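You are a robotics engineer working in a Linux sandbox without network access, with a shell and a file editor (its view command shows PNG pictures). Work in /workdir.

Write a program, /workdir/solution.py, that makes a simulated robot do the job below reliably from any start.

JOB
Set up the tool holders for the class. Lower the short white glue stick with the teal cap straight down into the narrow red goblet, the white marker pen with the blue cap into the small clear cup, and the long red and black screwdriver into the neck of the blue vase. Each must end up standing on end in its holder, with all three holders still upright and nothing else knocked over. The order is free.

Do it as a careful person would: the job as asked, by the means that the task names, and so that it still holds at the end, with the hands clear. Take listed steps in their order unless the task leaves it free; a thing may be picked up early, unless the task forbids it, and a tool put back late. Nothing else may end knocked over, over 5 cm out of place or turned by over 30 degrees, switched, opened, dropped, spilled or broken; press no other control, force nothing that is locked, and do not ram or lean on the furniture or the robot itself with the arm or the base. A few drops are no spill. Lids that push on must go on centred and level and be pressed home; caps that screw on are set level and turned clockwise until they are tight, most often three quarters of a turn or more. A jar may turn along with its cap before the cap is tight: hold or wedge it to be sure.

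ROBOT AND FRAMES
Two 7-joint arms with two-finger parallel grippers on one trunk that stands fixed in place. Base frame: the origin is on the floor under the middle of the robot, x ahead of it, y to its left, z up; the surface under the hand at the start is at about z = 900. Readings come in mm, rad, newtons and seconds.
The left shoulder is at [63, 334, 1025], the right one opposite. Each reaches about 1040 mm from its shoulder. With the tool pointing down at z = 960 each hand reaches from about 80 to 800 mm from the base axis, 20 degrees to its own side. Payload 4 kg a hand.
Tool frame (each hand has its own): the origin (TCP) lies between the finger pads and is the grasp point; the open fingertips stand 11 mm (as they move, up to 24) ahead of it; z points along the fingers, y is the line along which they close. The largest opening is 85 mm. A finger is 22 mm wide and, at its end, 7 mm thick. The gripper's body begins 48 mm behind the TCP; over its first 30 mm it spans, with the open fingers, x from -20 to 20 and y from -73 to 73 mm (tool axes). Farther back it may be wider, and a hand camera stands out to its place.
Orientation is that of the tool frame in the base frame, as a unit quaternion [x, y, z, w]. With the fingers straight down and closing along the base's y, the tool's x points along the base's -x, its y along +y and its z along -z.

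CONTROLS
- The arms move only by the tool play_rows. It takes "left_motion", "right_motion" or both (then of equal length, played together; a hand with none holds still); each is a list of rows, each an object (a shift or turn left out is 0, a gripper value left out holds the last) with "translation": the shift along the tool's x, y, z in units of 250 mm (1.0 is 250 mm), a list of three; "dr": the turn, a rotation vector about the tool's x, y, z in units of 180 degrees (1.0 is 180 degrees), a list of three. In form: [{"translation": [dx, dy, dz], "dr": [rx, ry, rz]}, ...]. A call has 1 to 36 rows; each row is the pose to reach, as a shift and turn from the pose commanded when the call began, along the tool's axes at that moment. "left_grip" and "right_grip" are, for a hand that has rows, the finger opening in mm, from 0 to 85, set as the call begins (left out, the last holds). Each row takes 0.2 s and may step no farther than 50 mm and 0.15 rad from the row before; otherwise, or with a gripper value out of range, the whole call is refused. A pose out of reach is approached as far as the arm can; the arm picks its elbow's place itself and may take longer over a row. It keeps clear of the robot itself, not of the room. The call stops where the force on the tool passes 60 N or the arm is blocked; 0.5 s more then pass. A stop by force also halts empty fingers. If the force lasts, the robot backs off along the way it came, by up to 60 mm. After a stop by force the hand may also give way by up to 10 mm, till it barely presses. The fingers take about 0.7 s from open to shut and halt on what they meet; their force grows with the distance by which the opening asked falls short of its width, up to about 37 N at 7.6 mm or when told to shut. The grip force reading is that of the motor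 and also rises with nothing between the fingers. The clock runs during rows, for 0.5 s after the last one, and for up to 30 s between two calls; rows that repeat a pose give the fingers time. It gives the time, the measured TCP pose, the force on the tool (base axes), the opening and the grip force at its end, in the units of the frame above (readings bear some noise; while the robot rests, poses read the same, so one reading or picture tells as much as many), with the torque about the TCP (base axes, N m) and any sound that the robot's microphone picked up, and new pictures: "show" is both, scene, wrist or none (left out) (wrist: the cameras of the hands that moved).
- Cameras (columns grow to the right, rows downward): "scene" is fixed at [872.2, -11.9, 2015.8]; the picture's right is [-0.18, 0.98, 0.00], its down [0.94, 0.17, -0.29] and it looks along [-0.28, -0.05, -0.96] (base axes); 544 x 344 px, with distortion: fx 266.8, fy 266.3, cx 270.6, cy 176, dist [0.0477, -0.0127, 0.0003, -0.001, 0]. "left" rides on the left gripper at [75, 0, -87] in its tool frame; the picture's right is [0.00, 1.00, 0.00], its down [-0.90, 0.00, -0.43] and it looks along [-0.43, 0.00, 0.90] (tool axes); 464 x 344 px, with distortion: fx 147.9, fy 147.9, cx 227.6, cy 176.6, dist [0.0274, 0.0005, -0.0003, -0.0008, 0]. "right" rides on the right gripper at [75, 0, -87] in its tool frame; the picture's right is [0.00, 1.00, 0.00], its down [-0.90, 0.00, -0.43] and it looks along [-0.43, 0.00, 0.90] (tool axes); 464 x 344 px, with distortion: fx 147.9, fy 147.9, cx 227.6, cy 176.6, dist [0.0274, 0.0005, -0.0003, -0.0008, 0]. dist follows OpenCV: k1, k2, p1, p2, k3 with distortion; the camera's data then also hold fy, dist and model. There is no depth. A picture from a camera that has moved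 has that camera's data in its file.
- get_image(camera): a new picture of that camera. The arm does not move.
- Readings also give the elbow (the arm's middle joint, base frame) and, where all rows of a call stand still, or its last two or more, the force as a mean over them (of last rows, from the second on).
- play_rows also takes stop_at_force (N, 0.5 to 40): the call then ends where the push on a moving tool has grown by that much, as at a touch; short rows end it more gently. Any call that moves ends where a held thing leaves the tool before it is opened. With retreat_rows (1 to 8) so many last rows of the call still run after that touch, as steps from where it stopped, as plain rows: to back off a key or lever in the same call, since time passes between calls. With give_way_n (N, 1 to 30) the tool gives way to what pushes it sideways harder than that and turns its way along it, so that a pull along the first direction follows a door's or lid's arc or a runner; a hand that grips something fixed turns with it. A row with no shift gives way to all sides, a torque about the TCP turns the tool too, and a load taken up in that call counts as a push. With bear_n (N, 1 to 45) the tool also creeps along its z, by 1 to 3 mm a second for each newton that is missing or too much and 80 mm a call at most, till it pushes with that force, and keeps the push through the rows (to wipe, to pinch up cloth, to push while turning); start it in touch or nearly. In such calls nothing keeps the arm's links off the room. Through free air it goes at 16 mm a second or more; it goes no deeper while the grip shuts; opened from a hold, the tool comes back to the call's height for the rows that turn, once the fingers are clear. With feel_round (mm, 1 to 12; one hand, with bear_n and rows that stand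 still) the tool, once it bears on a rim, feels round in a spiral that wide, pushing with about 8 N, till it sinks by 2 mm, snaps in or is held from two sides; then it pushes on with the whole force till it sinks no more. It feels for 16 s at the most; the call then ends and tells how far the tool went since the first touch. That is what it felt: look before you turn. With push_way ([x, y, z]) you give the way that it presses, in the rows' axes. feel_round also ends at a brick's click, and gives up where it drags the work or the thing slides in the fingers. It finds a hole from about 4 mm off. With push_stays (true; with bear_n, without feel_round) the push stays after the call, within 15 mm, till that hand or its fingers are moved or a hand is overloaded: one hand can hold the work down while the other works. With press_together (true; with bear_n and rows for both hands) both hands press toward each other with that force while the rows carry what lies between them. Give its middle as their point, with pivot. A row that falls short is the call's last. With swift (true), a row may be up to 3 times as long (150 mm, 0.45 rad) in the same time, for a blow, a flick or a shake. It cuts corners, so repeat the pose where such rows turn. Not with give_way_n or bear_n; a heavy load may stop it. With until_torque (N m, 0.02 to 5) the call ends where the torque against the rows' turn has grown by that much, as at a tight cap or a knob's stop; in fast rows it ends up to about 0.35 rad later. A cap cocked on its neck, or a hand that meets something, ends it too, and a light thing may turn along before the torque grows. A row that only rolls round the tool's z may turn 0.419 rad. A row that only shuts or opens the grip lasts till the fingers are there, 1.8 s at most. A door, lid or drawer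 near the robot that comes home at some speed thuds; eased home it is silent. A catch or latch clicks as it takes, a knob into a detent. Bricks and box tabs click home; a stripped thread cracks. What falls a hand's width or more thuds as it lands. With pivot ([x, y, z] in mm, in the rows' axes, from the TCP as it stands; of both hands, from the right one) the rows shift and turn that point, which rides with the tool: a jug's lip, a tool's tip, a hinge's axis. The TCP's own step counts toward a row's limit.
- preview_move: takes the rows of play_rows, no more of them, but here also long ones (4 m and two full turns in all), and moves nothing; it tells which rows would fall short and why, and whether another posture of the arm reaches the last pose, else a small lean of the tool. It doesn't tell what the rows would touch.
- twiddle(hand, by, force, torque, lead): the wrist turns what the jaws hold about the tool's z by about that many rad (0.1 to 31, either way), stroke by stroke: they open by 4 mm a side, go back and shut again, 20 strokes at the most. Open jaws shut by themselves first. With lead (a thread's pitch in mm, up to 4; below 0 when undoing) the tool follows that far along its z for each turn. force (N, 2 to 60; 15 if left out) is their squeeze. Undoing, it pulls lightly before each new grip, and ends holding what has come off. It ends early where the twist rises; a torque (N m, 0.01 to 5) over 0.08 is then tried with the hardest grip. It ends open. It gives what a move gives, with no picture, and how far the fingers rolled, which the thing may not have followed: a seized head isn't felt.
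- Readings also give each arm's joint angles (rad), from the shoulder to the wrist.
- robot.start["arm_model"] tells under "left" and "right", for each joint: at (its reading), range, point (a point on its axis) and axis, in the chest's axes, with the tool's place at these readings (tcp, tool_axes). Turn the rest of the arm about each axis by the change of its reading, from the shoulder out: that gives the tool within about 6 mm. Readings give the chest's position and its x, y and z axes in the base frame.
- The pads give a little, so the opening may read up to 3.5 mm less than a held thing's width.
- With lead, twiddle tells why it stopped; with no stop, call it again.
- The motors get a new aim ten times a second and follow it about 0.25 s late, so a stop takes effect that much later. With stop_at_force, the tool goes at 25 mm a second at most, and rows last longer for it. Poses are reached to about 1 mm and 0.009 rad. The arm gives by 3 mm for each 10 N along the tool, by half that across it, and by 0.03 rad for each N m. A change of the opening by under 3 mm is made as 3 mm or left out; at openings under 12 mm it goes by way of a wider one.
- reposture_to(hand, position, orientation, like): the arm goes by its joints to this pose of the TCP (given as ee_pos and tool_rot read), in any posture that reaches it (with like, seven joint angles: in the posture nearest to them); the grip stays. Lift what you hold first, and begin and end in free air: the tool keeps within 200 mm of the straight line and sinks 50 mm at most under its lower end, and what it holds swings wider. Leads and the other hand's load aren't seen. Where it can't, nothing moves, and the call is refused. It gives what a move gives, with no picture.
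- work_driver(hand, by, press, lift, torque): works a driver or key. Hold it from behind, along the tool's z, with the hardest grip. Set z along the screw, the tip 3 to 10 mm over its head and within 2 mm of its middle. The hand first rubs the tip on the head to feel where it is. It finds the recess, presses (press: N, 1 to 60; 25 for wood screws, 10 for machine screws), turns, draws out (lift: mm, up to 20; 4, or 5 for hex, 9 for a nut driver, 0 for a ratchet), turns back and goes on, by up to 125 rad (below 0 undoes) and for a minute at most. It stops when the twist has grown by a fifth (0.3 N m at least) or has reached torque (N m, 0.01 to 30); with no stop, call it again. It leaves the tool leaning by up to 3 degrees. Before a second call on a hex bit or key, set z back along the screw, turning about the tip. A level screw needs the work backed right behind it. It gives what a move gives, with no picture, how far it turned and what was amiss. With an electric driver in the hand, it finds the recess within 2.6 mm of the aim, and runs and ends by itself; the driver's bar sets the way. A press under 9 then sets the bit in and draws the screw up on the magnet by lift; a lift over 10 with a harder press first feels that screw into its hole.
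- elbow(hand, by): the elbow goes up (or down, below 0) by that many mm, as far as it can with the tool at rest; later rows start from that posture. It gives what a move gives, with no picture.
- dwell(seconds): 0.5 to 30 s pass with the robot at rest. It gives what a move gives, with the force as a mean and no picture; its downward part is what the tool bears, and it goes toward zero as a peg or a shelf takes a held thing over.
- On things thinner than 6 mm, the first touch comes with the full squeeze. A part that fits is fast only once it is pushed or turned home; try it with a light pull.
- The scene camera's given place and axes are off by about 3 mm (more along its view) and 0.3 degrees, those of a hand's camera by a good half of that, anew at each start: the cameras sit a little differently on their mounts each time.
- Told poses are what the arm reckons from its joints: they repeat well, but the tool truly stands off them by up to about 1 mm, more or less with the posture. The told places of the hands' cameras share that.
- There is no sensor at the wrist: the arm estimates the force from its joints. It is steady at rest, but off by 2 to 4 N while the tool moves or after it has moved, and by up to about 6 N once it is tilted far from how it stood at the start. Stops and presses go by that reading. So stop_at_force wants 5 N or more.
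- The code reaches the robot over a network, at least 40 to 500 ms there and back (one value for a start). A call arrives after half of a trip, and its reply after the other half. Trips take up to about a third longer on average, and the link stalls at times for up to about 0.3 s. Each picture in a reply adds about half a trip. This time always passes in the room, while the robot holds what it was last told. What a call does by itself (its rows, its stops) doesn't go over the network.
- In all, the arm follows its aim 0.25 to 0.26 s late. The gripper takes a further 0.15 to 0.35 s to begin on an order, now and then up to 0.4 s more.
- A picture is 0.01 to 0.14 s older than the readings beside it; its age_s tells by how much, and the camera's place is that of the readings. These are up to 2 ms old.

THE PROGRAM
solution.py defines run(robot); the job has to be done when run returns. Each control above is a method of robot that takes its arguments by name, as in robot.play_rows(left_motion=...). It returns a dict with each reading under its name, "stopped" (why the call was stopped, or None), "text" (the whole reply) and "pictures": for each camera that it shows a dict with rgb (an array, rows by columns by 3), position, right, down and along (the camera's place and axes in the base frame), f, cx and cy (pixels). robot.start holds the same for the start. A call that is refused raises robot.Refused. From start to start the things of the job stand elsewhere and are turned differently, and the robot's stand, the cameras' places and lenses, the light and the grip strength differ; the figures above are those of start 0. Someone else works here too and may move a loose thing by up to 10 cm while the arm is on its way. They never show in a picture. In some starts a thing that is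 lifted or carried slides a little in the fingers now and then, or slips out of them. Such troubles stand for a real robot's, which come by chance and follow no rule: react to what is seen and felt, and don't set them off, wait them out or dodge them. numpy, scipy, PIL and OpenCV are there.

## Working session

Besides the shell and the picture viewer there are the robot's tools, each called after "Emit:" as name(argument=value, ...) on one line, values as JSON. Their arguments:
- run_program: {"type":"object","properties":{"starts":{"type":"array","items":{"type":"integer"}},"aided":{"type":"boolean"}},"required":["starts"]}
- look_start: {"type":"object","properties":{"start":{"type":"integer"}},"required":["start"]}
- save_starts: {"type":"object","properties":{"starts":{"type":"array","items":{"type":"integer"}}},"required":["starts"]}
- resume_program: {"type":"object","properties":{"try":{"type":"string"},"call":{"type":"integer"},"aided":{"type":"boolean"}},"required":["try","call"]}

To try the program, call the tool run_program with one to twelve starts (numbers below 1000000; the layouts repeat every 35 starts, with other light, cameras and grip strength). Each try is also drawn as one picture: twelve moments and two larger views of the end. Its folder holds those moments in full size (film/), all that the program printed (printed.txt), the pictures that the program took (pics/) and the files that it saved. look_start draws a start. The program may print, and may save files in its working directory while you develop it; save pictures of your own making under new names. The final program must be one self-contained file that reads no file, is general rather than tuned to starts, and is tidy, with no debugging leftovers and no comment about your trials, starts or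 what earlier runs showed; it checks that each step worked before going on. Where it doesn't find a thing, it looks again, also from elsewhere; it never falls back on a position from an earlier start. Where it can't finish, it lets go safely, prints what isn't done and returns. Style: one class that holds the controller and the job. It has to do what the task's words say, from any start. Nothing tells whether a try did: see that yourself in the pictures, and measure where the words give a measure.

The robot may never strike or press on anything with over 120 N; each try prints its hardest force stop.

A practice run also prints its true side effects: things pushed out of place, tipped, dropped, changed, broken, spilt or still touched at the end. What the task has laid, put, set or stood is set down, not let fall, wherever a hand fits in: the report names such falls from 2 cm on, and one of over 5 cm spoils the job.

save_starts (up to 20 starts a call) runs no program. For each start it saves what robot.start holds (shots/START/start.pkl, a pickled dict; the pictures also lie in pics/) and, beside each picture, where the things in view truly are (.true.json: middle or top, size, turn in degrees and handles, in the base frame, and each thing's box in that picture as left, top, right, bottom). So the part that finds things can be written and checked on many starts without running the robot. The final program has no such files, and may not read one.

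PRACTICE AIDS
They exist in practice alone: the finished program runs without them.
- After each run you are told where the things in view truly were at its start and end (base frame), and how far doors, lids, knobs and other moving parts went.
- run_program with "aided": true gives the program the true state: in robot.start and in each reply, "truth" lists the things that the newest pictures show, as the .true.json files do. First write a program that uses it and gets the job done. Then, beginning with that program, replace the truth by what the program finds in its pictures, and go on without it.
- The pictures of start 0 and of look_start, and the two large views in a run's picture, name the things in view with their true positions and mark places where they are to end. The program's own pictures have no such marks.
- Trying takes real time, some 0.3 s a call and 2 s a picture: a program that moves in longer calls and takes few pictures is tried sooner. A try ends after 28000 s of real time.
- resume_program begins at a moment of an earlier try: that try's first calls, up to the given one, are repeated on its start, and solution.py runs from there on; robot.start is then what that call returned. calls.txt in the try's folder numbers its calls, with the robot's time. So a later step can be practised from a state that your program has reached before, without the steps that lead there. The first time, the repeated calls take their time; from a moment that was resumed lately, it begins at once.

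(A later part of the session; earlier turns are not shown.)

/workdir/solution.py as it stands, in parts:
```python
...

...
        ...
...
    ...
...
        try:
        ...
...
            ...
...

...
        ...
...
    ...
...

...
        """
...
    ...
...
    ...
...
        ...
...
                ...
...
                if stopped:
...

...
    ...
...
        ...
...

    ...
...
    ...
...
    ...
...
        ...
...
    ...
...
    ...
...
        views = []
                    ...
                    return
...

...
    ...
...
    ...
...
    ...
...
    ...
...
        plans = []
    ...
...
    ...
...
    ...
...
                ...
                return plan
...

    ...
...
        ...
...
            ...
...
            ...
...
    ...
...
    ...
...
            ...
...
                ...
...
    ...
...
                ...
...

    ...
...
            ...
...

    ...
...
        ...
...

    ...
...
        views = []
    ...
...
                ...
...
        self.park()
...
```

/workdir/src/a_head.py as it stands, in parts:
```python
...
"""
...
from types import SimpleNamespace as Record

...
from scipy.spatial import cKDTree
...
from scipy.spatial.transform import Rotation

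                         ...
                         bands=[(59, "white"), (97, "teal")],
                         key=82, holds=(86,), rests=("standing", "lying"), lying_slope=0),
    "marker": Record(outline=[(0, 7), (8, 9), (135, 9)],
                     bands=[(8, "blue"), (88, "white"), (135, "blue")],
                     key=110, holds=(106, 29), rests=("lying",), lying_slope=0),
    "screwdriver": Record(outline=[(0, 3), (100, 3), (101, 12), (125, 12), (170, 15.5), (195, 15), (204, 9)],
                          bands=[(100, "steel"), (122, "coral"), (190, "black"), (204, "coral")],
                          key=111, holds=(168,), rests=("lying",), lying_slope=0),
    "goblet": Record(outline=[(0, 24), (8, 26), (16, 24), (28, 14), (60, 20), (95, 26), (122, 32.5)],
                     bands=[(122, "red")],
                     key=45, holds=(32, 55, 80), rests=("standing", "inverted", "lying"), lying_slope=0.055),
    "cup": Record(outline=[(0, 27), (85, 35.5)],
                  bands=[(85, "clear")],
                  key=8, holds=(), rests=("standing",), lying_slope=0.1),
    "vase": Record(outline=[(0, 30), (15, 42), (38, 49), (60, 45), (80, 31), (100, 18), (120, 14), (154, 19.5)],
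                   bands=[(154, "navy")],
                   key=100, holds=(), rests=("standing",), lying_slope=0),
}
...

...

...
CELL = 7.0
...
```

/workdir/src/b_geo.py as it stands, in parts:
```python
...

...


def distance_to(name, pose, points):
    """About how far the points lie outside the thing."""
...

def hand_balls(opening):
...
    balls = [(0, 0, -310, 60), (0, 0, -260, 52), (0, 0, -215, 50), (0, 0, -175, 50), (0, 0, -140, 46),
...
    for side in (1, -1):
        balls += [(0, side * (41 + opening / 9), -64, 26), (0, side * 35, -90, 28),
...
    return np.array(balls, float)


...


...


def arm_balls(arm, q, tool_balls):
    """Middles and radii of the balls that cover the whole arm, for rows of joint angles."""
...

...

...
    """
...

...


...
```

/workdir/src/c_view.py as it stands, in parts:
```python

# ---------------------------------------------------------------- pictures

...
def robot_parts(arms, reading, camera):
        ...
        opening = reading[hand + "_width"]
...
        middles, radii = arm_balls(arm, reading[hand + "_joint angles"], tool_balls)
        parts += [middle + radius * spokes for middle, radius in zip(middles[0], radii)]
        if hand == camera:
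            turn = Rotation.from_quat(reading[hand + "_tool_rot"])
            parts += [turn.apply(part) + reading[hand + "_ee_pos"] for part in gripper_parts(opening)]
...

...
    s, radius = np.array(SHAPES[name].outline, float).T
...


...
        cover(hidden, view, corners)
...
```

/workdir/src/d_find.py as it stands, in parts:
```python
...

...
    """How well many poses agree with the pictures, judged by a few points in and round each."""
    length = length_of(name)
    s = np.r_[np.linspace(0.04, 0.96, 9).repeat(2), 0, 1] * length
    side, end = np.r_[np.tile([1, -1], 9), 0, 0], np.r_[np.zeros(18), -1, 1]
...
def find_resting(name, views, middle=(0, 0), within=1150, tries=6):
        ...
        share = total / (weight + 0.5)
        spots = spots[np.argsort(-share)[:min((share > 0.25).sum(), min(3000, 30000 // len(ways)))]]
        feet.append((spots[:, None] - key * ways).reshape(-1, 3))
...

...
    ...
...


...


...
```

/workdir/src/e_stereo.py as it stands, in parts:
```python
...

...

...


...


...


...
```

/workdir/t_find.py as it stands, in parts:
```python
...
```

```bash
cd /workdir && python3 - <<'E'
s=open('/workdir/src/a_head.py').read()
s=s.replace('key=82, rests','key=82, holds=(86,), rests').replace('key=110, rests','key=110, holds=(106, 29), rests').replace('key=111, rests','key=111, holds=(168,), rests').replace('key=45, rests','key=45, holds=(32, 55, 80), rests').replace('key=8, rests','key=8, holds=(), rests').replace('key=100, rests','key=100, holds=(), rests')
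s+='''
# Each tool, its holder, and how high above the bench the tool's lower end comes to rest in it.
PAIRS = [("glue stick", "goblet", 43), ("marker", "cup", 7), ("screwdriver", "vase", 8)]

LEAST_GAP = 10
CELL = 7.0
MAP_CORNER = np.array([-250, -1200, TABLE])
MAP_SIZE = (215, 343, 85)
'''
open('/workdir/src/a_head.py','w').write(s)

s=open('/workdir/src/b_geo.py').read()
a=s.index('def hand_balls');b=s.index('def arm_balls')
s=s[:a]+'''def hand_balls(opening):
    """Balls (x, y, z, radius in the tool frame) that cover the wrist, the camera and the gripper's body."""
    balls = [(0, 0, -310, 60), (0, 0, -260, 52), (0, 0, -215, 50), (0, 0, -175, 50), (0, 0, -140, 46),
             (0, 0, -110, 44), (72, 0, -100, 26), (50, 0, -125, 30), (0, 0, -80, 38)]
    for side in (1, -1):
        balls += [(0, side * (41 + opening / 9), -64, 26), (0, side * 35, -90, 28),
                  (0, side * (opening / 2 + 14), fingertip(opening) - 47, 19)]
    return np.array(balls, float)


def finger_balls(opening):
    return np.array([(x, side * (opening / 2 + 3.5), fingertip(opening) - back, 5.5)
                     for side in (1, -1) for x in (-7, 7) for back in (4, 14, 25)])


def load_balls(name, grip):
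    s = np.linspace(5, length_of(name) - 5, 8)
    return np.c_[point_at(grip, s), radius_at(name, s) + 2]


'''+s[b:]+'''

def tool_poses(grip, pose):
    """The tool's poses, all round the thing's axis, that give it this pose when it is held so.

    A grip is the thing's pose in the tool frame.
    """
    def axes(axis, closing):
        third = unit(np.cross(axis, closing))
        return np.stack(np.broadcast_arrays(axis, np.cross(third, axis), third), -1)

    first = unit(np.cross(pose[1], UP if abs(pose[1][2]) < 0.9 else [1, 0, 0]))
    closing = Rotation.from_rotvec(np.outer(np.radians(np.arange(0, 360, 12)), pose[1])).apply(first)
    frames = axes(pose[1], closing) @ axes(grip[1], [0, 1, 0]).T
    frames = frames[frames[:, 2, 2] < 0.05]
    return pose[0] - frames @ grip[0], frames


def fingertip_height(tcp, frame, opening):
    """How high the lowest corner of the fingers is above the bench."""
    return (tcp[..., 2] + frame[..., 2, 2] * fingertip(opening) - abs(frame[..., 2, 0]) * 11
            - abs(frame[..., 2, 1]) * (opening / 2 + 7) - TABLE)
'''
open('/workdir/src/b_geo.py','w').write(s)

s=open('/workdir/src/c_view.py').read()
s=s.replace("tool_balls = hand_balls(opening)[:0 if hand == camera else None]","tool_balls = np.zeros((0, 4)) if hand == camera else np.vstack([hand_balls(opening), finger_balls(opening)])")
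s+='''

def thing_parts(name, pose, margin):
    """The convex parts of a thing, grown by a margin."""
    first = unit(np.cross(pose[1], [0.6, 0.7, 0.3]))
    spokes = Rotation.from_rotvec(np.outer(np.arange(16) * np.pi / 8, pose[1])).apply(first)
    s, radius = np.array(SHAPES[name].outline, float).T
    s[[0, -1]] += [-margin, margin]
    rings = point_at(pose, s)[:, None] + (radius[:, None, None] + margin) * spokes
    return list(np.concatenate([rings[:-1], rings[1:]], 1))


def without(view, parts):
    """The view with the pixels that these convex parts take up made invalid."""
    hidden = np.zeros(view.valid.shape, np.uint8)
    for corners in parts:
        cover(hidden, view, corners)
    return Record(**{**vars(view), "valid": view.valid * (hidden == 0)})
'''
open('/workdir/src/c_view.py','w').write(s)

s=open('/workdir/src/e_stereo.py').read()
s=s.replace("1 / 1600, 1 / 150, 110","1 / 1500, 1 / 140, 90").replace("30 < apart[i] < 320","25 < apart[i] < 260")
s+='''

def map_cells():
    return MAP_CORNER + CELL * np.dstack([*np.indices(MAP_SIZE[:2]), np.zeros(MAP_SIZE[:2])])


def distance_field(points, closed):
    """Distances from all that lies under the points or over the closed cells of the map."""
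    heights = np.where(closed, np.inf, -1)
    index = np.round((points - MAP_CORNER) / CELL).astype(int)
    index = index[((index[:, :2] >= 0) & (index[:, :2] < MAP_SIZE[:2])).all(1)]
    # What is seen to be tall may go on beyond the top of the pictures.
    np.maximum.at(heights, (index[:, 0], index[:, 1]), np.where(index[:, 2] * CELL > 300, np.inf, index[:, 2]))
    return CELL * ndimage.distance_transform_edt(np.arange(MAP_SIZE[2]) > heights[..., None]).astype(np.float32)


def bare_bench(views):
    """For each cell of the map, how far the bare wood reaches all round it."""
    wooden, seen = np.zeros((2, *MAP_SIZE[:2]))
    for view in views:
        pixels = project(view, map_cells())[0]
        wooden += sample(view.valid * (abs(view.tone) < [0.14, 0.2, 0.6]).all(2), pixels)
        seen += sample(view.valid, pixels)
    return CELL * ndimage.distance_transform_edt(wooden > 0.6 * seen + 0.5)


def look_up(grid, points):
    index = np.moveaxis((points - MAP_CORNER) / CELL, -1, 0)[:grid.ndim]
    return ndimage.map_coordinates(grid, index, order=1, mode="nearest")
'''
open('/workdir/src/e_stereo.py','w').write(s)

s=open('/workdir/src/d_find.py').read()
s=s.replace("12000 // len(ways)","min(3000, 30000 // len(ways))").replace("tries=4","tries=6")
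s=s.replace('''def key_map''','''def fit_held(name, pose, view, tcp, frame):
    """The best fit of a thing between the fingers, where it may have slid or swung from this pose."""
    pinch = point_at(pose, (tcp + 14 * frame[:, 2] - pose[0]) @ pose[1])
    swing, slide, shift = combinations(np.radians(np.arange(-88, 89, 4)), np.arange(-36, 37, 6), [-8, -4, 0, 4, 8])
    turn = Rotation.from_rotvec(np.outer(swing, frame[:, 1]))
    feet = pinch + turn.apply(point_at(pose, slide) + np.outer(shift, np.cross(pose[1], frame[:, 1])) - pinch)
    axes = turn.apply(pose[1])
    best = (rough_scores(name, feet, axes, [view], 3) - 0.1 * abs(swing) - 0.001 * (abs(slide) + abs(shift))).argmax()
    same, moved = (fit_pose(name, start, [view], [5, 2, 5, 0.02, 0.15, 0.02], frame, pinch, 5)
                   for start in (pose, (feet[best], axes[best])))
    return moved if moved.score > same.score + 0.06 else same


def fit_stowed(name, holder, holder_pose, depth, views):
    """The best fit of a tool that stands in its holder, with its lower end at this depth."""
    if holder != "cup":
        views = [without(view, thing_parts(holder, holder_pose, 1)) for view in views]
    mouth, room = point_at(holder_pose, length_of(holder)), radius_at(holder, length_of(holder)) - 9
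    x, y, foot_x, foot_y, rise = combinations(*[np.linspace(-room, room, 9)] * 2, *[[-0.5, 0, 0.5]] * 2, [-8, 0, 8])
    feet = point_at(holder_pose, depth + rise) + room * np.stack([foot_x, foot_y, 0 * x], 1)
    axes = unit(mouth + np.stack([x, y, 0 * x], 1) - feet)
    fits = []
    for feet, axes in ((feet, axes), (feet + length_of(name) * axes, -axes))[:len(SHAPES[name].holds)]:
        best = rough_scores(name, feet, axes, views, 4).argmax()
        fits.append(fit_pose(name, (feet[best], axes[best]), views, [6, 6, 6, 0.1, 0.1, 0.1], pivot=mouth))
    return max(fits, key=lambda fit: fit.score)


def key_map''')
s=s.replace("def rough_scores(name, feet, axes, views):","def rough_scores(name, feet, axes, views, slack=6):").replace("    length, slack = length_of(name), 6.0\n","    length = length_of(name)\n")
open('/workdir/src/d_find.py','w').write(s)
E
cat > src/j_job.py <<'E'


# ---------------------------------------------------------------- the controller and the job

class HolderJob:
    """A step that doesn't work raises RuntimeError; the job then looks again and tries anew."""

    def __init__(self, robot):
        self.robot = robot
        self.reading = robot.start
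        chest = np.array(robot.start["chest position"])
        self.arms = {hand: make_arm(robot.start["arm_model"][hand], chest) for hand in HANDS}
        self.random = np.random.default_rng(0)
        self.hand = None     # the hand at work; the other one is parked
        self.load = None     # what it holds: name, grip, and the pose it was taken from
        self.poses = {}      # the things that rest on the bench or in a holder
        self.field = None    # distances from everything else that stands on the bench
        self.bare = None     # how far the bare bench reaches round each place

    # ------------------------------------------------------------ readings and plain moves

    def joints(self, hand):
        return np.array(self.reading[hand + "_joint angles"])

    def opening(self, hand):
        return self.reading[hand + "_width"]

    def tool(self):
        return (np.array(self.reading[self.hand + "_ee_pos"]),
                Rotation.from_quat(self.reading[self.hand + "_tool_rot"]).as_matrix())

    def load_pose(self):
        tcp, frame = self.tool()
        return tcp + frame @ self.load.grip[0], frame @ self.load.grip[1]

    def command(self, control, **arguments):
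        """Runs a control of the robot, checks that the load is still held, and tells why it stopped."""
        try:
            self.reading = getattr(self.robot, control)(**arguments)
        except self.robot.Refused as refusal:
            raise RuntimeError(f"a move was refused: {refusal}") from None
        if self.load and self.opening(self.hand) < 10:
            name = self.load.name
            self.poses[name], self.load = self.load_pose(), None
            raise RuntimeError(f"the {name} slipped out of the fingers")
        return self.reading["stopped"]

    def set_fingers(self, opening):
        self.command("play_rows", **{self.hand + "_motion": [{}] * 3, self.hand + "_grip": float(min(opening, 85))})

    def slide(self, tcp, frame, step=15.0, **options):
        """Moves the tool along a straight line, `step` mm a row, and tells why it stopped."""
        start, axes = self.tool()
        shift, turn = (tcp - start) @ axes, Rotation.from_matrix(axes.T @ frame).as_rotvec()
        count = int(np.clip(max(np.linalg.norm(shift) / step, np.linalg.norm(turn) / 0.06) + 2, 2, 35))
        parts = np.r_[np.sin(np.arange(1, count + 1) / count * np.pi / 2) ** 2, 1]
        rows = [{"translation": (part * shift / 250).tolist(), "dr": (part * turn / np.pi).tolist()} for part in parts]
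        return self.command("play_rows", **{self.hand + "_motion": rows}, **options)

    def lift(self, height):
        tcp, frame = self.tool()
        self.slide(tcp + height * UP, frame)

    # ------------------------------------------------------------ keeping clear

    def gaps(self, hand, q, opening, load=None, picking=None, into=None):
        """The free room round each ball of the arm, for rows of joint angles.

        `picking` names a thing that the fingers may touch, `into` the holder (or the bench) that
        the load may touch; with either, the fingers may come down to the bench.
        """
        fingers = finger_balls(opening)
        carried = load_balls(load.name, load.grip) if load else np.zeros((0, 4))
        middles, radii = arm_balls(self.arms[hand], q, np.vstack([hand_balls(opening), fingers, carried]))
        first_carried = len(radii) - len(carried)
        first_finger = first_carried - len(fingers)
        room = middles[..., 2] - TABLE
        if self.field is None:
            room -= 160
        else:
            if picking or into:
                room[:, first_finger:] = np.inf
            room = np.minimum(room, look_up(self.field, middles))
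        for name, pose in self.poses.items():
            if not (load and name == load.name):
                end = first_finger if name == picking else first_carried if name == into else None
                room[:, :end] = np.minimum(room[:, :end], distance_to(name, pose, middles[:, :end]))
        other = next(name for name in HANDS if name != hand)
        others, sizes = arm_balls(self.arms[other], self.joints(other), np.vstack([hand_balls(85), [0, 0, -15, 55]]))
        room = np.minimum(room, (cdist(middles.reshape(-1, 3), others[0]) - sizes).min(1).reshape(room.shape))
        trunk = np.interp(middles[..., 2], [1430, 1530], [35, 140])
        room = np.minimum(room, np.linalg.norm(middles[..., :2], axis=2) - trunk)
        room[:, first_finger:] += LEAST_GAP - 2
        return room - radii

    @staticmethod
    def crowding(gaps):
        return 0.6 * np.exp(-np.maximum(gaps, -40) / 20).sum(-1)

    def strain(self, hand, q):
        """A cost for joints near their ends, a stretched arm and a low elbow."""
        arm = self.arms[hand]
        spare = np.minimum(q - arm.limits[0], arm.limits[1] - q)
        return (1.5 * np.exp(-spare / 0.15).sum(1) + 3 * np.exp(-(q[:, 3] - 0.3) / 0.15)
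                + 1.5 * forward(arm, q)[3][:, 3, 2] ** 2)

    def travel(self, goal):
        """Brings the arm by its joints to a posture, along the best of many clear ways."""
        hand, arm, start = self.hand, self.arms[self.hand], self.joints(self.hand)
        if abs(goal - start).max() < 0.01:
            return
        ends = np.array([start, goal])
        tcp, frame, _, _ = forward(arm, ends)
        thirds = np.linspace(start, goal, 4)[1:3]
        vias = [thirds] + [settle(arm, ends, tcp + height * UP, frame, 8)[0] for height in (40, 90, 160)]
        part = np.linspace(0, 1, int(8 + 10 * abs(goal - start).max()))[:, None]

        def judge(vias):
            ways = np.array([[start, *pair, goal] for pair in vias])
            q = (ways[:, :-1, None] * (1 - part) + ways[:, 1:, None] * part).reshape(-1, 7)
            gaps = self.gaps(hand, q, self.opening(hand), self.load).reshape(len(ways), 3 * len(part), -1)
            needed = np.minimum(np.minimum(gaps[0, 0], gaps[0, -1]) - 2, 2 * LEAST_GAP)
            lacking = np.maximum(needed - gaps, 0).max((1, 2))
            steps = np.linalg.norm(np.diff(forward(arm, q)[0].reshape(len(ways), -1, 3), axis=1), axis=2)
            return lacking, (abs(np.diff(ways, axis=1)).max(2).sum(1) + 0.5 * lacking + 5 * (lacking > 0)
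                             + (steps * (1 + 4 * self.crowding(gaps[:, 1:]))).sum(1) / 300)

        for spread in (0.15, 0.3, 0.15, 0.6, 0.3, 0.15, 0.6, 0.3, 0.1, None):
            lacking, cost = judge(vias)
            best = cost.argmin()
            if spread is None or (lacking[best] == 0 and (best == 0 or len(vias) > 4)):
                break
            kept = np.array(vias)[np.argsort(cost)[:4]]
            noise = self.random.normal(size=(20, 4, 1, 7)) + 0.5 * self.random.normal(size=(20, 4, 2, 7))
            vias = [*kept, *np.clip(kept + spread * noise, arm.limits[0] + 0.08, arm.limits[1] - 0.08).reshape(-1, 2, 7)]
        if lacking[best] > 0:
            raise RuntimeError("there is no clear way for the arm")
        way = [start, goal] if vias[best] is thirds else [start, *vias[best], goal]
        for here, there in zip(way, way[1:]):
            for q in np.linspace(here, there, 2 + int(abs(there - here).max() / 0.7))[1:]:
                tcp, frame, _, _ = forward(arm, q)
                stopped = self.command("reposture_to", hand=hand, position=tcp[0].tolist(), like=q.tolist(),
                                       orientation=Rotation.from_matrix(frame[0]).as_quat().tolist())
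                if stopped:
                    raise RuntimeError(f"the arm was stopped on its way: {stopped}")

    def reach_any(self, tcp, frame, cost, then=None):
        """Goes to the best of these poses in free air, with a view to going on to the posture `then`."""
        hand = self.hand
        q, index = postures(self.arms[hand], tcp, frame)
        if len(q):
            gaps = self.gaps(hand, q, self.opening(hand), self.load)
            total = cost[index] + 2 * self.crowding(gaps) + 0.5 * self.strain(hand, q)
            for posture in [self.joints(hand)] + ([] if then is None else [then]):
                total += 0.4 * np.linalg.norm(q - posture, axis=1)
            total[gaps.min(1) < 2.5 * LEAST_GAP] = np.inf
            if np.isfinite(total.min()):
                self.travel(q[total.argmin()])
                return True
        return False

    def park(self):
        x, heading = combinations([220, 250], np.radians([0, 45, -45, 90, -90]))
        tcp = np.stack(np.broadcast_arrays(x, 360 * HANDS[self.hand], TABLE + 310), 1)
        if not self.reach_any(tcp, tool_frame(heading, np.pi / 2), x / 100 + 0.3 * abs(heading)):
            raise RuntimeError("there is no room to park the arm")

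    def use(self, hand):
        if self.hand not in (None, hand):
            self.park()
        self.hand = hand

    # ------------------------------------------------------------ looking

    def snap(self, camera):
        picture = self.robot.get_image(camera=camera)["pictures"][camera]
        return make_view(picture, robot_parts(self.arms, self.reading, camera))

    def past_load(self, view):
        return without(view, thing_parts(self.load.name, self.load_pose(), 4)) if self.load else view

    def survey(self):
        """Sweeps the hand cameras over the bench, finds the things and maps what else stands there."""
        views = [make_view(picture, robot_parts(self.arms, self.reading, camera))
                 for camera, picture in self.robot.start["pictures"].items()]
        for hand in HANDS:
            self.hand = hand
            self.park()
        self.hand = None
        views.append(self.snap("scene"))
        self.find_all(views)
        low, high = self.sector(views[-1])
        sweep = []
        headings = np.arange(low - 0.15, high + 0.25, 0.125)
        for hand, side in HANDS.items():
            own = headings[headings * side > -0.07][::side]
            if len(own) < 3:
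                continue
            self.use(hand)
            stations = [(heading, 450, 290 + 40 * (i % 2), 24) for i, heading in enumerate(own)]
            stations += [(heading, 390 + 50 * (i % 2), 250, 54) for i, heading in enumerate(own[::-2])]
            for heading, distance, height, pitch in stations:
                turn, dip = combinations(np.radians([0, 15, -15, 30, -30, 45, -45]), np.radians([0, 12, 24]))
                tcp = np.tile(level(heading) * distance + UP * (TABLE + height), (len(turn), 1))
                if self.reach_any(tcp, tool_frame(heading + turn, np.radians(pitch) + dip), 3 * abs(turn) + 4 * dip):
                    sweep.append(self.snap(hand))
        self.find_all(views + sweep)
        low, high = self.sector(views[-1])
        points = standing_points(sweep)
        for name, pose in self.poses.items():
            points = points[distance_to(name, pose, points) > 22]
        cells = map_cells()
        distance = np.linalg.norm(cells[..., :2], axis=2)
        unseen = (distance > 650) & (abs(heading_of(cells) - (low + high) / 2) > (high - low) / 2 + 0.5)
        farthest = max([900] + [np.linalg.norm(middle_of(*item)[:2]) for item in self.poses.items()])
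        self.field = distance_field(points, unseen | (distance > farthest + 150))
        self.bare = bare_bench(views + sweep)

    def find_all(self, views):
        fits = {name: find_resting(name, views) for name in SHAPES}
        self.poses = {name: found[0].pose for name, found in fits.items() if found and found[0].score > 0.35}

    def sector(self, scene):
        """The headings between which the things stand, or about where the scene camera looks."""
        aim = heading_of(scene.eye + scene.matrix[2] * (TABLE - scene.eye[2]) / scene.matrix[2, 2])
        headings = [heading_of(middle_of(*item)) for item in self.poses.items()] + [aim - 0.45, aim + 0.45]
        return np.clip([min(headings), max(headings)], aim - 0.85, aim + 0.85)

    def look_at(self, target, earlier=(), distance=210, then=None):
        """A view of a place from the hand camera, from another side than the earlier views."""
        heading, rise, far, roll, aside = combinations(
            np.radians(np.arange(0, 360, 20)), np.radians([35, 50, 65, 80]), [1, 1.3, 1.8],
            np.radians(np.arange(0, 360, 45)), [0.4, -0.4] if self.load else [0])
        sight = tool_frame(heading, rise)
        eye = target - sight[:, :, 2] * (distance * far)[:, None]
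        frame = sight @ Rotation.from_euler("ZXY", np.stack([roll, aside, 0.12 + 0 * roll], 1)).as_matrix()
        cost = 2.5 * (far - 1) + 1.5 * abs(rise - 1.05)
        line = eye[:, None] + (target - eye)[:, None] * np.linspace(0, 0.8, 14)[:, None]
        cost += 4 * (look_up(self.field, line).min(1) < 15)
        for view in earlier:
            cost += 4 * np.exp((unit(eye - target) @ unit(view.eye - target) - 1) / 0.06)
        if not self.reach_any(eye - frame @ CAMERA, frame, cost, then):
            raise RuntimeError("the hand camera can't be brought to look there")
        return self.snap(self.hand)

    def past_others(self, name, view):
        """The view without what the other things of the job hide of this one."""
        def depth(thing):
            return np.linalg.norm(middle_of(thing, self.poses[thing]) - view.eye)

        return without(view, [part for other, pose in self.poses.items() if other != "cup" and depth(other) < depth(name)
                              for part in thing_parts(other, pose, 2)])

    def spot(self, name, views, within):
        """Updates the pose of a resting thing from the views; tells whether it was found."""
        views = [self.past_others(name, view) for view in views]
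        pose = self.poses[name]
        fits = [fit_resting(name, pose, views)] if min(point_at(pose, [0, length_of(name)])[:, 2]) < TABLE + 40 else []
        if not fits or fits[0].score < 0.62:
            fits += find_resting(name, views, middle_of(name, pose), within, 3)
        best = max(fits, key=lambda fit: fit.score * min(fit.sighted / 0.5, 1), default=None)
        if best is None or best.score < 0.42 or best.sighted < 0.3:
            return False
        self.poses[name] = best.pose
        return True

    def locate(self, name, then=None):
        """Measures a resting thing from close by, from two sides; if it has gone, looks farther."""
        views = []
        for attempt in range(6):
            middle = middle_of(name, self.poses[name])
            middle[2] = min(middle[2], TABLE + 80)
            views.append(self.past_load(self.look_at(middle, views, 210 if attempt < 2 else 280, then)))
            if attempt == 2:
                views.insert(-1, self.past_load(self.snap("scene")))
            if self.spot(name, views[-2 if attempt < 2 else 1:], 180 if attempt < 2 else 450) and attempt:
                if np.linalg.norm((middle_of(name, self.poses[name]) - middle)[:2]) < 8:
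                    return
        raise RuntimeError(f"the {name} wasn't found")

    def measure_grip(self):
        """Finds how the load lies in the fingers now; gives the view."""
        view, (tcp, frame) = self.snap(self.hand), self.tool()
        fit = fit_held(self.load.name, self.load_pose(), view, tcp, frame)
        if fit.score > 0.25:
            self.load.grip = (fit.pose[0] - tcp) @ frame, fit.pose[1] @ frame
        return view

    # ------------------------------------------------------------ planning

    def stances(self, hand, tcp, frame, rise, opening, **contact):
        """The ways to come straight down by `rise` to these poses: pose index, posture on top, cost."""
        arm = self.arms[hand]
        q, index = postures(arm, tcp, frame) if len(tcp) else ([], None)
        if not len(q):
            return np.zeros(0, int), np.zeros((0, 7)), np.zeros(0)
        top = q
        for part in (1 / 3, 2 / 3, 1):
            top, reached = settle(arm, top, tcp[index] + part * rise * UP, frame[index], 3)
        gaps = np.minimum(*(self.gaps(hand, posture, opening, **contact) for posture in (q, top)))
        cost = self.crowding(gaps) + np.maximum(self.strain(hand, q), self.strain(hand, top))
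        cost += 2 * np.maximum(abs(top - q).max(1) - 0.5, 0)
        good = reached & (gaps.min(1) > LEAST_GAP) & (top[:, 3] > 0.3)
        return index[good], top[good], cost[good]

    def pick_stance(self, hand, name, pose, hold, slant, near=None):
        """The best way to take the thing at s = hold, its axis slanting so from the fingers."""
        axis = np.array([np.sin(slant), 0, np.cos(slant)])
        width = 2 * radius_at(name, hold + np.array([-11, 0, 11])).max()
        tcp, frame = tool_poses((12 * UP - hold * axis, axis), pose)
        height = np.minimum(*(fingertip_height(tcp, frame, opening) for opening in (width, width + SPARE_OPENING)))
        tcp = tcp + frame[:, :, 2] * (np.maximum(2 - height, 0) / np.minimum(frame[:, 2, 2], -0.1))[:, None]
        overlap = point_at(pose, hold)[2] - TABLE - 2 - abs(frame[:, 2, 1]) * (width + SPARE_OPENING + 14) / 2
        tcp, frame = tcp[overlap > 4], frame[overlap > 4]
        index, top, cost = self.stances(hand, tcp, frame, PICK_RISE, width + SPARE_OPENING, picking=name)
        return self.best_stance(hand, tcp[index], frame[index], top, cost + 2 * abs(frame[index, 2, 1]), near, width)

    def put_stance(self, hand, load, goal, near=None):
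        """The best way to bring the load down to a goal."""
        tcp, frame = tool_poses(load.grip, goal.pose)
        clear = fingertip_height(tcp, frame, load.width + RELEASE) > 0
        tcp, frame = tcp[clear], frame[clear]
        index, top, cost = self.stances(hand, tcp, frame, goal.rise, load.width + RELEASE, load=load, into=goal.into)
        return self.best_stance(hand, tcp[index], frame[index], top, cost, near, load.width)

    def best_stance(self, hand, tcp, frame, top, cost, near, width):
        if not len(cost):
            return None
        cost = cost + 0.25 * np.linalg.norm(top - (self.joints(hand) if near is None else near), axis=1)
        best = cost.argmin()
        return Record(tcp=tcp[best], frame=frame[best], top=top[best], cost=cost[best], width=width)

    def plan(self, name, pose, goals, hands=HANDS):
        """The best hand, grip and goal for moving the thing from a pose to one of the goals."""
        plans = []
        for hand, hold, slant in product(hands, SHAPES[name].holds, np.radians(np.arange(0, 360, 10))):
            pick = self.pick_stance(hand, name, pose, hold, slant)
            if pick is None:
                continue
            load = Record(name=name, grip=((pose[0] - pick.tcp) @ pick.frame, pose[1] @ pick.frame), width=pick.width)
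            free_end = load.grip[1] * np.sign(length_of(name) / 2 - hold)
            unseen = max(free_end @ unit(12 * UP - CAMERA), 0) ** 2 + (free_end[0] < -0.1)
            for goal in goals:
                put = self.put_stance(hand, load, goal, pick.top)
                if put:
                    plans.append(Record(hand=hand, hold=hold, slant=slant, pick=pick, put=put, goal=goal,
                                        cost=pick.cost + put.cost + goal.cost + 0.7 * unseen))
        return min(plans, key=lambda plan: plan.cost, default=None)

    def bench_goal(self, name, middle, axis, cost=0.0):
        """The goal of setting the thing down on the bench with its middle over this place."""
        height = 0 if axis[2] > 0.9 else lying_pose(name)[0]
        foot = np.append((middle - axis * length_of(name) / 2)[:2], TABLE + height)
        return Record(pose=(foot, axis), into="bench", rise=PICK_RISE, cost=cost)

    def holder_goals(self, name, holder, depth):
        bottom = np.append(self.poses[holder][0][:2], TABLE + depth)
        poses = [(bottom, UP), (bottom + length_of(name) * UP, -UP)][:len(SHAPES[name].holds)]
        return [Record(pose=pose, into=holder, rise=length_of(holder) - depth + 30, cost=1.0 * i)
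                for i, pose in enumerate(poses)]

    def free_places(self, name, count=5):
        """Places on the bare bench, clear of everything, near the thing."""
        cells = map_cells().reshape(-1, 3)
        room = np.minimum(self.bare.ravel(), self.field[..., 0].ravel())
        for other, pose in self.poses.items():
            if other != name:
                room = np.minimum(room, distance_to(other, pose, cells + 40 * UP) - 20)
        start = middle_of(name, self.load_pose() if self.load else self.poses[name])
        reach = np.min([np.linalg.norm(cells - arm.shoulder, axis=1) for arm in self.arms.values()], 0)
        worth = np.minimum(room, length_of(name) / 2 + 25) - 0.05 * np.linalg.norm(cells - start, axis=1)
        worth[(room < length_of(name) / 2) | (reach > 780) | (reach < 280)] = -np.inf
        places = []
        while len(places) < count and np.isfinite(worth.max()):
            places.append(cells[worth.argmax()])
            worth[np.linalg.norm(cells - places[-1], axis=1) < 80] = -np.inf
        return places

    def plan_turning(self, name, goals):
        """A plan that lays the thing down so that it can then be taken to one of the goals."""
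        slope, pose = lying_pose(name)[1], self.poses[name]
        axes = level(np.radians(np.arange(0, 360, 45))) * np.cos(slope) + UP * np.sin(slope)
        for place in self.free_places(name):
            stops = []
            for axis in axes:
                stop = self.bench_goal(name, place, axis)
                self.poses[name] = stop.pose
                onward = self.plan(name, stop.pose, goals)
                self.poses[name] = pose
                if onward:
                    stop.cost = onward.cost
                    stops.append(stop)
            plan = self.plan(name, pose, stops)
            if plan:
                return plan
        raise RuntimeError(f"there is no way to take the {name} and bring it to its place")

    # ------------------------------------------------------------ handling

    def pick(self, name, plan):
        """Takes the thing as planned and lifts it."""
        stance, pose = plan.pick, self.poses[name]
        self.travel(stance.top)
        if not self.spot(name, [self.snap(self.hand)], 150) or moved(name, pose, self.poses[name]) > 8:
            raise RuntimeError(f"the {name} isn't where it was")
        self.poses[name] = pose
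        self.set_fingers(stance.width + SPARE_OPENING)
        stopped = (self.slide(stance.tcp + 30 * UP, stance.frame)
                   or self.slide(stance.tcp, stance.frame, 5, stop_at_force=9))
        if np.linalg.norm(self.tool()[0] - stance.tcp) > 4:
            self.lift(PICK_RISE)
            raise RuntimeError(f"the fingers didn't get to the {name}: {stopped}")
        self.set_fingers(0)
        width = self.opening(self.hand)
        if not stance.width - 9 < width < stance.width + 6:
            self.let_go(stance.width + SPARE_OPENING)
            raise RuntimeError(f"the fingers didn't close on the {name}")
        tcp, frame = self.tool()
        self.load = Record(name=name, grip=((pose[0] - tcp) @ frame, pose[1] @ frame), width=width,
                           origin=self.poses.pop(name))
        self.lift(PICK_RISE)
        self.measure_grip()

    def aim(self, pose):
        """The tool pose, turned least from the present one, that gives the load this pose."""
        _, frame = self.tool()
        frame = Rotation.align_vectors([pose[1]], [frame @ self.load.grip[1]])[0].as_matrix() @ frame
        return pose[0] - frame @ self.load.grip[0], frame

    def put(self, goal):
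        """Lowers the load straight down to the goal, watching how it lies in the fingers, and lets go."""
        name = self.load.name
        for _ in range(3):
            stance, grip = self.put_stance(self.hand, self.load, goal), self.load.grip
            if stance is None:
                raise RuntimeError(f"the {name} can't be brought to its place as it is held")
            self.travel(stance.top)
            self.measure_grip()
            if moved(name, grip, self.load.grip) < 8:
                break
        for height in (goal.rise - 18, min(goal.rise - 30, 35), 1):
            tcp, frame = self.aim(goal.pose)
            stopped = self.slide(tcp + height * UP, frame, 4, stop_at_force=8)
            if np.linalg.norm(self.tool()[0] - tcp - height * UP) > (15 if height == 1 else 5):
                self.slide(tcp + goal.rise * UP, frame)
                raise RuntimeError(f"the {name} didn't go down: {stopped}")
            if height > 1:
                self.measure_grip()
        self.poses[name] = self.load_pose()
        self.let_go(self.opening(self.hand) + RELEASE)

    def let_go(self, opening):
        self.load = None
        self.set_fingers(opening)
        self.lift(PICK_RISE)
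        self.set_fingers(85)

    def put_down_anywhere(self):
        """Sets the load down where it was taken from, or else on a free place."""
        name, origin = self.load.name, self.load.origin
        self.measure_grip()
        goals = [Record(pose=origin, into="bench", rise=PICK_RISE)]
        goals += [self.bench_goal(name, place, axis) for place in self.free_places(name)
                  for axes, _ in resting_axes(name) for axis in axes[::3] if axis[2] > -0.9]
        for goal in goals:
            if self.put_stance(self.hand, self.load, goal):
                return self.put(goal)
        raise RuntimeError(f"there is no place to set the {name} down")

    def nearest_hand(self, name):
        middle = middle_of(name, self.poses[name])
        return min(HANDS, key=lambda hand: np.linalg.norm(middle - self.arms[hand].shoulder) - 150 * (hand == self.hand))

    def take(self, name, goals):
        """Takes the thing so that it can be brought to one of the goals; gives the plan."""
        for _ in range(3):
            plan = self.plan(name, self.poses[name], goals)
            self.use(plan.hand if plan else self.nearest_hand(name))
            self.locate(name, plan.pick.top if plan else None)
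            plan = self.plan(name, self.poses[name], goals, [self.hand]) or self.plan(name, self.poses[name], goals)
            direct = plan is not None
            plan = plan or self.plan_turning(name, goals)
            self.use(plan.hand)
            self.pick(name, plan)
            if direct:
                return plan
            self.put(plan.goal)
        raise RuntimeError(f"the {name} couldn't be turned to suit the hand")

    # ------------------------------------------------------------ the job

    def stand_up(self, holder, place):
        """Stands a holder upright at its place."""
        shifts = [np.zeros(3), *(25 * level(np.radians(np.arange(0, 360, 90))))]
        goals = [self.bench_goal(holder, place + shift, UP, 0.02 * np.linalg.norm(shift)) for shift in shifts]
        self.put(self.take(holder, goals).goal)
        self.locate(holder)
        if self.poses[holder][1][2] < 0.9:
            raise RuntimeError(f"the {holder} doesn't stand upright")

    def stow(self, name, holder, depth):
        goals = self.holder_goals(name, holder, depth)
        plan = self.take(name, goals)
        which = [goal is plan.goal for goal in goals].index(True)
        self.locate(holder, plan.put.top)
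        if self.poses[holder][1][2] < 0.9:
            raise RuntimeError(f"the {holder} doesn't stand upright")
        self.put(self.holder_goals(name, holder, depth)[which])

    def is_stowed(self, name, holder, depth):
        """Looks whether the holder is upright with the tool standing in it."""
        views = []
        for _ in range(3):
            views.append(self.look_at(point_at(self.poses[holder], 0.8 * length_of(holder)), views, 240))
            if self.spot(holder, views, 150) and self.poses[holder][1][2] > 0.9:
                fit = fit_stowed(name, holder, self.poses[holder], depth, views)
                if fit.score > 0.4:
                    self.poses[name] = fit.pose
                    return True
        return False

    def run(self):
        self.survey()
        places = {name: middle_of(name, pose) for name, pose in self.poses.items()}
        for name, holder, depth in PAIRS:
            for _ in range(2):
                try:
                    if self.load:
                        self.put_down_anywhere()
                    if self.poses[holder][1][2] < 0.9:
                        self.stand_up(holder, places[holder])
                    self.stow(name, holder, depth)
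                    print("stowed", name, self.is_stowed(name, holder, depth))
                    break
                except RuntimeError as setback:
                    print(f"Setback with the {name}: {setback}")
        self.park()


def run(robot):
    HolderJob(robot).run()
E
python3 - <<'E'
s=open('/workdir/src/a_head.py').read()
s=s.replace("from types import","from itertools import product\nfrom types import").replace("from scipy.spatial.transform","from scipy.spatial.distance import cdist\nfrom scipy.spatial.transform")
s=s.replace("LEAST_GAP = 10\n","CAMERA = np.array([75.0, 0.0, -87.0])\nLEAST_GAP = 10\nPICK_RISE = 70\nSPARE_OPENING = 22\nRELEASE = 14\n")
open('/workdir/src/a_head.py','w').write(s)
s=open('/workdir/src/b_geo.py').read()
s=s.replace('''def distance_to''','''def moved(name, before, after):
    """How far the end of the thing that moved most lies apart in two poses."""
    ends = [0, length_of(name)]
    return np.linalg.norm(point_at(after, ends) - point_at(before, ends), axis=1).max()


def distance_to''')
open('/workdir/src/b_geo.py','w').write(s)
E
cat > src/z_dev.py <<'E'


# ---- development hooks
import pickle as _pk, time as _tm, traceback as _tb, builtins as _bi
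_N={'glue stick':'glue stick','marker':'marker pen','screwdriver':'cross screwdriver','goblet':'faceted goblet','cup':'rinsing cup','vase':'fluted vase'}
_D=Record(pics=[],T={},log=[],job=None,t0=_tm.time(),extra={},fits=[])
def print(*a):
    _D.log.append('%5.0f %4.0f p%-3d '%(_D.job.reading['time'],_tm.time()-_D.t0,len(_D.pics)-1)+' '.join(map(str,a)))
def _r(x,n=0): return np.round(np.asarray(x,float),n).tolist() if n else np.round(x).astype(int).tolist()
def _err(name,pose):
    t=_D.T.get(_N[name])
    s='at %s tilt %.0f'%(_r(middle_of(name,pose)),np.degrees(np.arccos(np.clip(pose[1][2],-1,1))))
    return s+(' ERR %s truetilt %s'%(_r(middle_of(name,pose)-t['centre'],1),t['tilt']) if t else '')
class _Rob:
    def __init__(s,r): s.r=r; s.start=r.start; s.Refused=r.Refused
    def __getattr__(s,k):
        def f(**a):
            r=getattr(s.r,k)(**a)
            if k=='get_image':
                _D.T.update({t['name']:t for t in r.get('truth',[]) if t['name'] in _N.values()})
                j=_D.job;c=a['camera']
                _D.pics.append(dict(r['pictures'][c],cam=c,T=dict(_D.T),poses=dict(j.poses),load=j.load and Record(**vars(j.load)),state={k:v for k,v in j.reading.items() if k not in('pictures','arm_model','truth')}))
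            else:
                ex=[l for l in r['text'].split('\n') if l and not l.startswith(('time','left_','right_','chest'))]
                if r.get('stopped') or ex: print('  !!',k,r.get('stopped'),ex,r.get(_D.job.hand+'_ft_force'),r.get(_D.job.hand+'_width'))
            return r
        return f
def _wrap(obj,k,after):
    g=obj[k] if isinstance(obj,dict) else getattr(obj,k)
    def f(*a,**kw):
        r=g(*a,**kw); after(r,*a,**kw); return r
    if isinstance(obj,dict): obj[k]=f
    else: setattr(obj,k,f)
_G=globals()
_wrap(_G,'standing_points',lambda r,*a:_D.extra.update(points=r))
_wrap(_G,'fit_resting',lambda r,*a,**k:_D.fits.append('%.2f/%.1f'%(r.score,r.sighted)))
def _fl():
    s=' '.join(_D.fits[:5]);_D.fits.clear();return s
_wrap(_G,'fit_held',lambda r,n,*a,**k:print('  held %.2f/%.2f'%(r.score,r.sighted),_err(n,r.pose),'moved %.1f'%moved(n,a[0],r.pose),'w',_D.job.opening(_D.job.hand)))
_wrap(_G,'fit_stowed',lambda r,n,*a,**k:print('  stowedfit %.2f/%.2f'%(r.score,r.sighted),_err(n,r.pose)))
_wrap(_G,'find_resting',lambda r,n,v,*a,**k:(not a) and (print(' find',n,len(v),[round(float(f.score),2) for f in r[:4]],r and _err(n,r[0].pose)),_fl()))
_wrap(HolderJob,'spot',lambda r,s,n,v,*a,**k:print('  spot',n,r,len(v),_fl(),_err(n,s.poses[n])))
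def _pl(r,s,n,*a,**k):
    if r is None: print(' plan',n,None); return
    d=lambda st:'h%.0f p%.0f c%.1f'%(np.degrees(heading_of(st.frame[:,2])),np.degrees(np.arcsin(-np.clip(st.frame[2,2],-1,1))),st.cost)
    print(' plan',n,r.hand,'hold',r.hold,'slant %.0f'%np.degrees(r.slant),'pick',d(r.pick),'put',d(r.put),r.goal.into,_r(r.goal.pose[0]),'cost %.1f'%r.cost)
_wrap(HolderJob,'plan',_pl)
def _sl(r,s,tcp,frame,*a,**k):
    e=s.tool()[0]-tcp
    if k or np.linalg.norm(e)>2: print('  slide',_r(tcp),'off',_r(e,1),'rot %.3f'%Rotation.from_matrix(s.tool()[1].T@frame).magnitude(),'F',s.reading[s.hand+'_ft_force'],'q',_r(s.joints(s.hand),2))
_wrap(HolderJob,'slide',_sl)
_wrap(HolderJob,'set_fingers',lambda r,s,o,*a,**k:o<20 and print('  grip',s.opening(s.hand),s.reading[s.hand+'_grip_force']))
def run(robot):
    j=_D.job=HolderJob(_Rob(robot));st=robot.start
    _D.T.update({t['name']:t for t in st.get('truth',[])});T0=dict(_D.T)
    _D.pics+=[dict(p,cam=c,T=T0,poses={},load=None,state={k:v for k,v in st.items() if k not in('pictures','arm_model','truth')}) for c,p in st['pictures'].items()]
    try: j.run()
    except Exception: print('CRASH',_tb.format_exc())
    print('end')
    open('log.txt','w').write('\n'.join(_D.log)+'\n')
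    _pk.dump(dict(pics=_D.pics,truth=T0,arms=j.arms,start={k:v for k,v in st.items()},**_D.extra),open('pics.pkl','wb'))
    _bi.print('\n'.join(l[:150] for l in _D.log if any(w in l for w in('Setback','CRASH','Not done','!!'))))
E
cat > build.sh <<'E'
#!/bin/bash
# build.sh dev|final
cd /workdir
if [ "$1" = final ]; then cat src/[a-y]_*.py > solution.py; else cat src/[a-z]_*.py > solution.py; fi
python3 -c "import solution" && wc -l solution.py
E
chmod +x build.sh; ./build.sh dev
```

```text
1290 solution.py
```

Emit:
run_program(starts=[1], aided=true)

```text
start 1: the program ran to its end; ended at 0 s after 0 calls; force stops 0; side effects: none; picture: runs/007_start1/film.png
truly, at the start (base frame, mm): marker pen middle [541.0, -52.0, 909.0], turned -144.0 degrees; rinsing cup middle [416.0, 71.0, 943.0], turned -40.0 degrees; glue stick middle [690.0, -78.0, 948.0], turned -115.0 degrees; faceted goblet middle [784.0, -70.0, 961.0], turned -173.0 degrees; cross screwdriver middle [378.0, -206.0, 915.0], turned 142.0 degrees; fluted vase middle [307.0, -430.0, 977.0], turned 56.0 degrees; small toad figurine middle [497.0, 156.0, 909.0], turned 26.0 degrees; cracked printed ball middle [488.0, 195.0, 917.0], turned 109.0 degrees; large printer power switch middle [420.0, 267.0, 926.0], slid to 0.0 (shut 0.0, open 9.0); cracked beehive figurine middle [560.0, 100.0, 922.0], turned 52.0 degrees; toad figurine middle [564.0, 167.0, 920.0], turned -105.0 degrees; print button middle [382.0, 303.0, 924.0], slid to -0.0 (shut 0.0, open 2.0); gnome figurine middle [522.0, -205.0, 937.0], turned -105.0 degrees; owl figurine middle [518.0, -151.0, 930.0], turned -80.0 degrees; penguin figurine middle [519.0, -261.0, 927.0], turned -70.0 degrees; large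 printer heat button middle [382.0, 331.0, 924.0], slid to -0.0 (shut 0.0, open 2.0)
truly, at the end (base frame, mm): marker pen middle [541.0, -52.0, 909.0], turned -144.0 degrees; rinsing cup middle [416.0, 71.0, 943.0], turned -40.0 degrees; glue stick middle [690.0, -78.0, 948.0], turned -115.0 degrees; faceted goblet middle [784.0, -70.0, 961.0], turned -173.0 degrees; cross screwdriver middle [378.0, -206.0, 915.0], turned 142.0 degrees; fluted vase middle [307.0, -430.0, 977.0], turned 56.0 degrees; small toad figurine middle [497.0, 156.0, 909.0], turned 26.0 degrees; cracked printed ball middle [488.0, 195.0, 917.0], turned 109.0 degrees; large printer power switch middle [420.0, 267.0, 926.0], slid to 0.0 (shut 0.0, open 9.0); cracked beehive figurine middle [560.0, 100.0, 922.0], turned 52.0 degrees; toad figurine middle [564.0, 167.0, 920.0], turned -105.0 degrees; print button middle [382.0, 303.0, 924.0], slid to -0.0 (shut 0.0, open 2.0); gnome figurine middle [522.0, -205.0, 937.0], turned -105.0 degrees; owl figurine middle [518.0, -151.0, 930.0], turned -80.0 degrees; penguin figurine middle [519.0, -261.0, 927.0], turned -70.0 degrees; large printer heat button middle [382.0, 331.0, 924.0], slid to -0.0 (shut 0.0, open 2.0)
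truly, parts that move: large printer power switch slides from 0 (shut) to 9 (open) mm: 0 at the start, 0 to 0 on the way, 0 at the end; print button slides from 0 (shut) to 2 (open) mm: -0 at the start, -0 to -0 on the way, -0 at the end; large printer heat button slides from 0 (shut) to 2 (open) mm: -0 at the start, -0 to -0 on the way, -0 at the end
    0    0 p2   CRASH Traceback (most recent call last):
  File "solution.py", line 1285, in run
    try: j.run()
         ~~~~~^^
  File "solution.py
```

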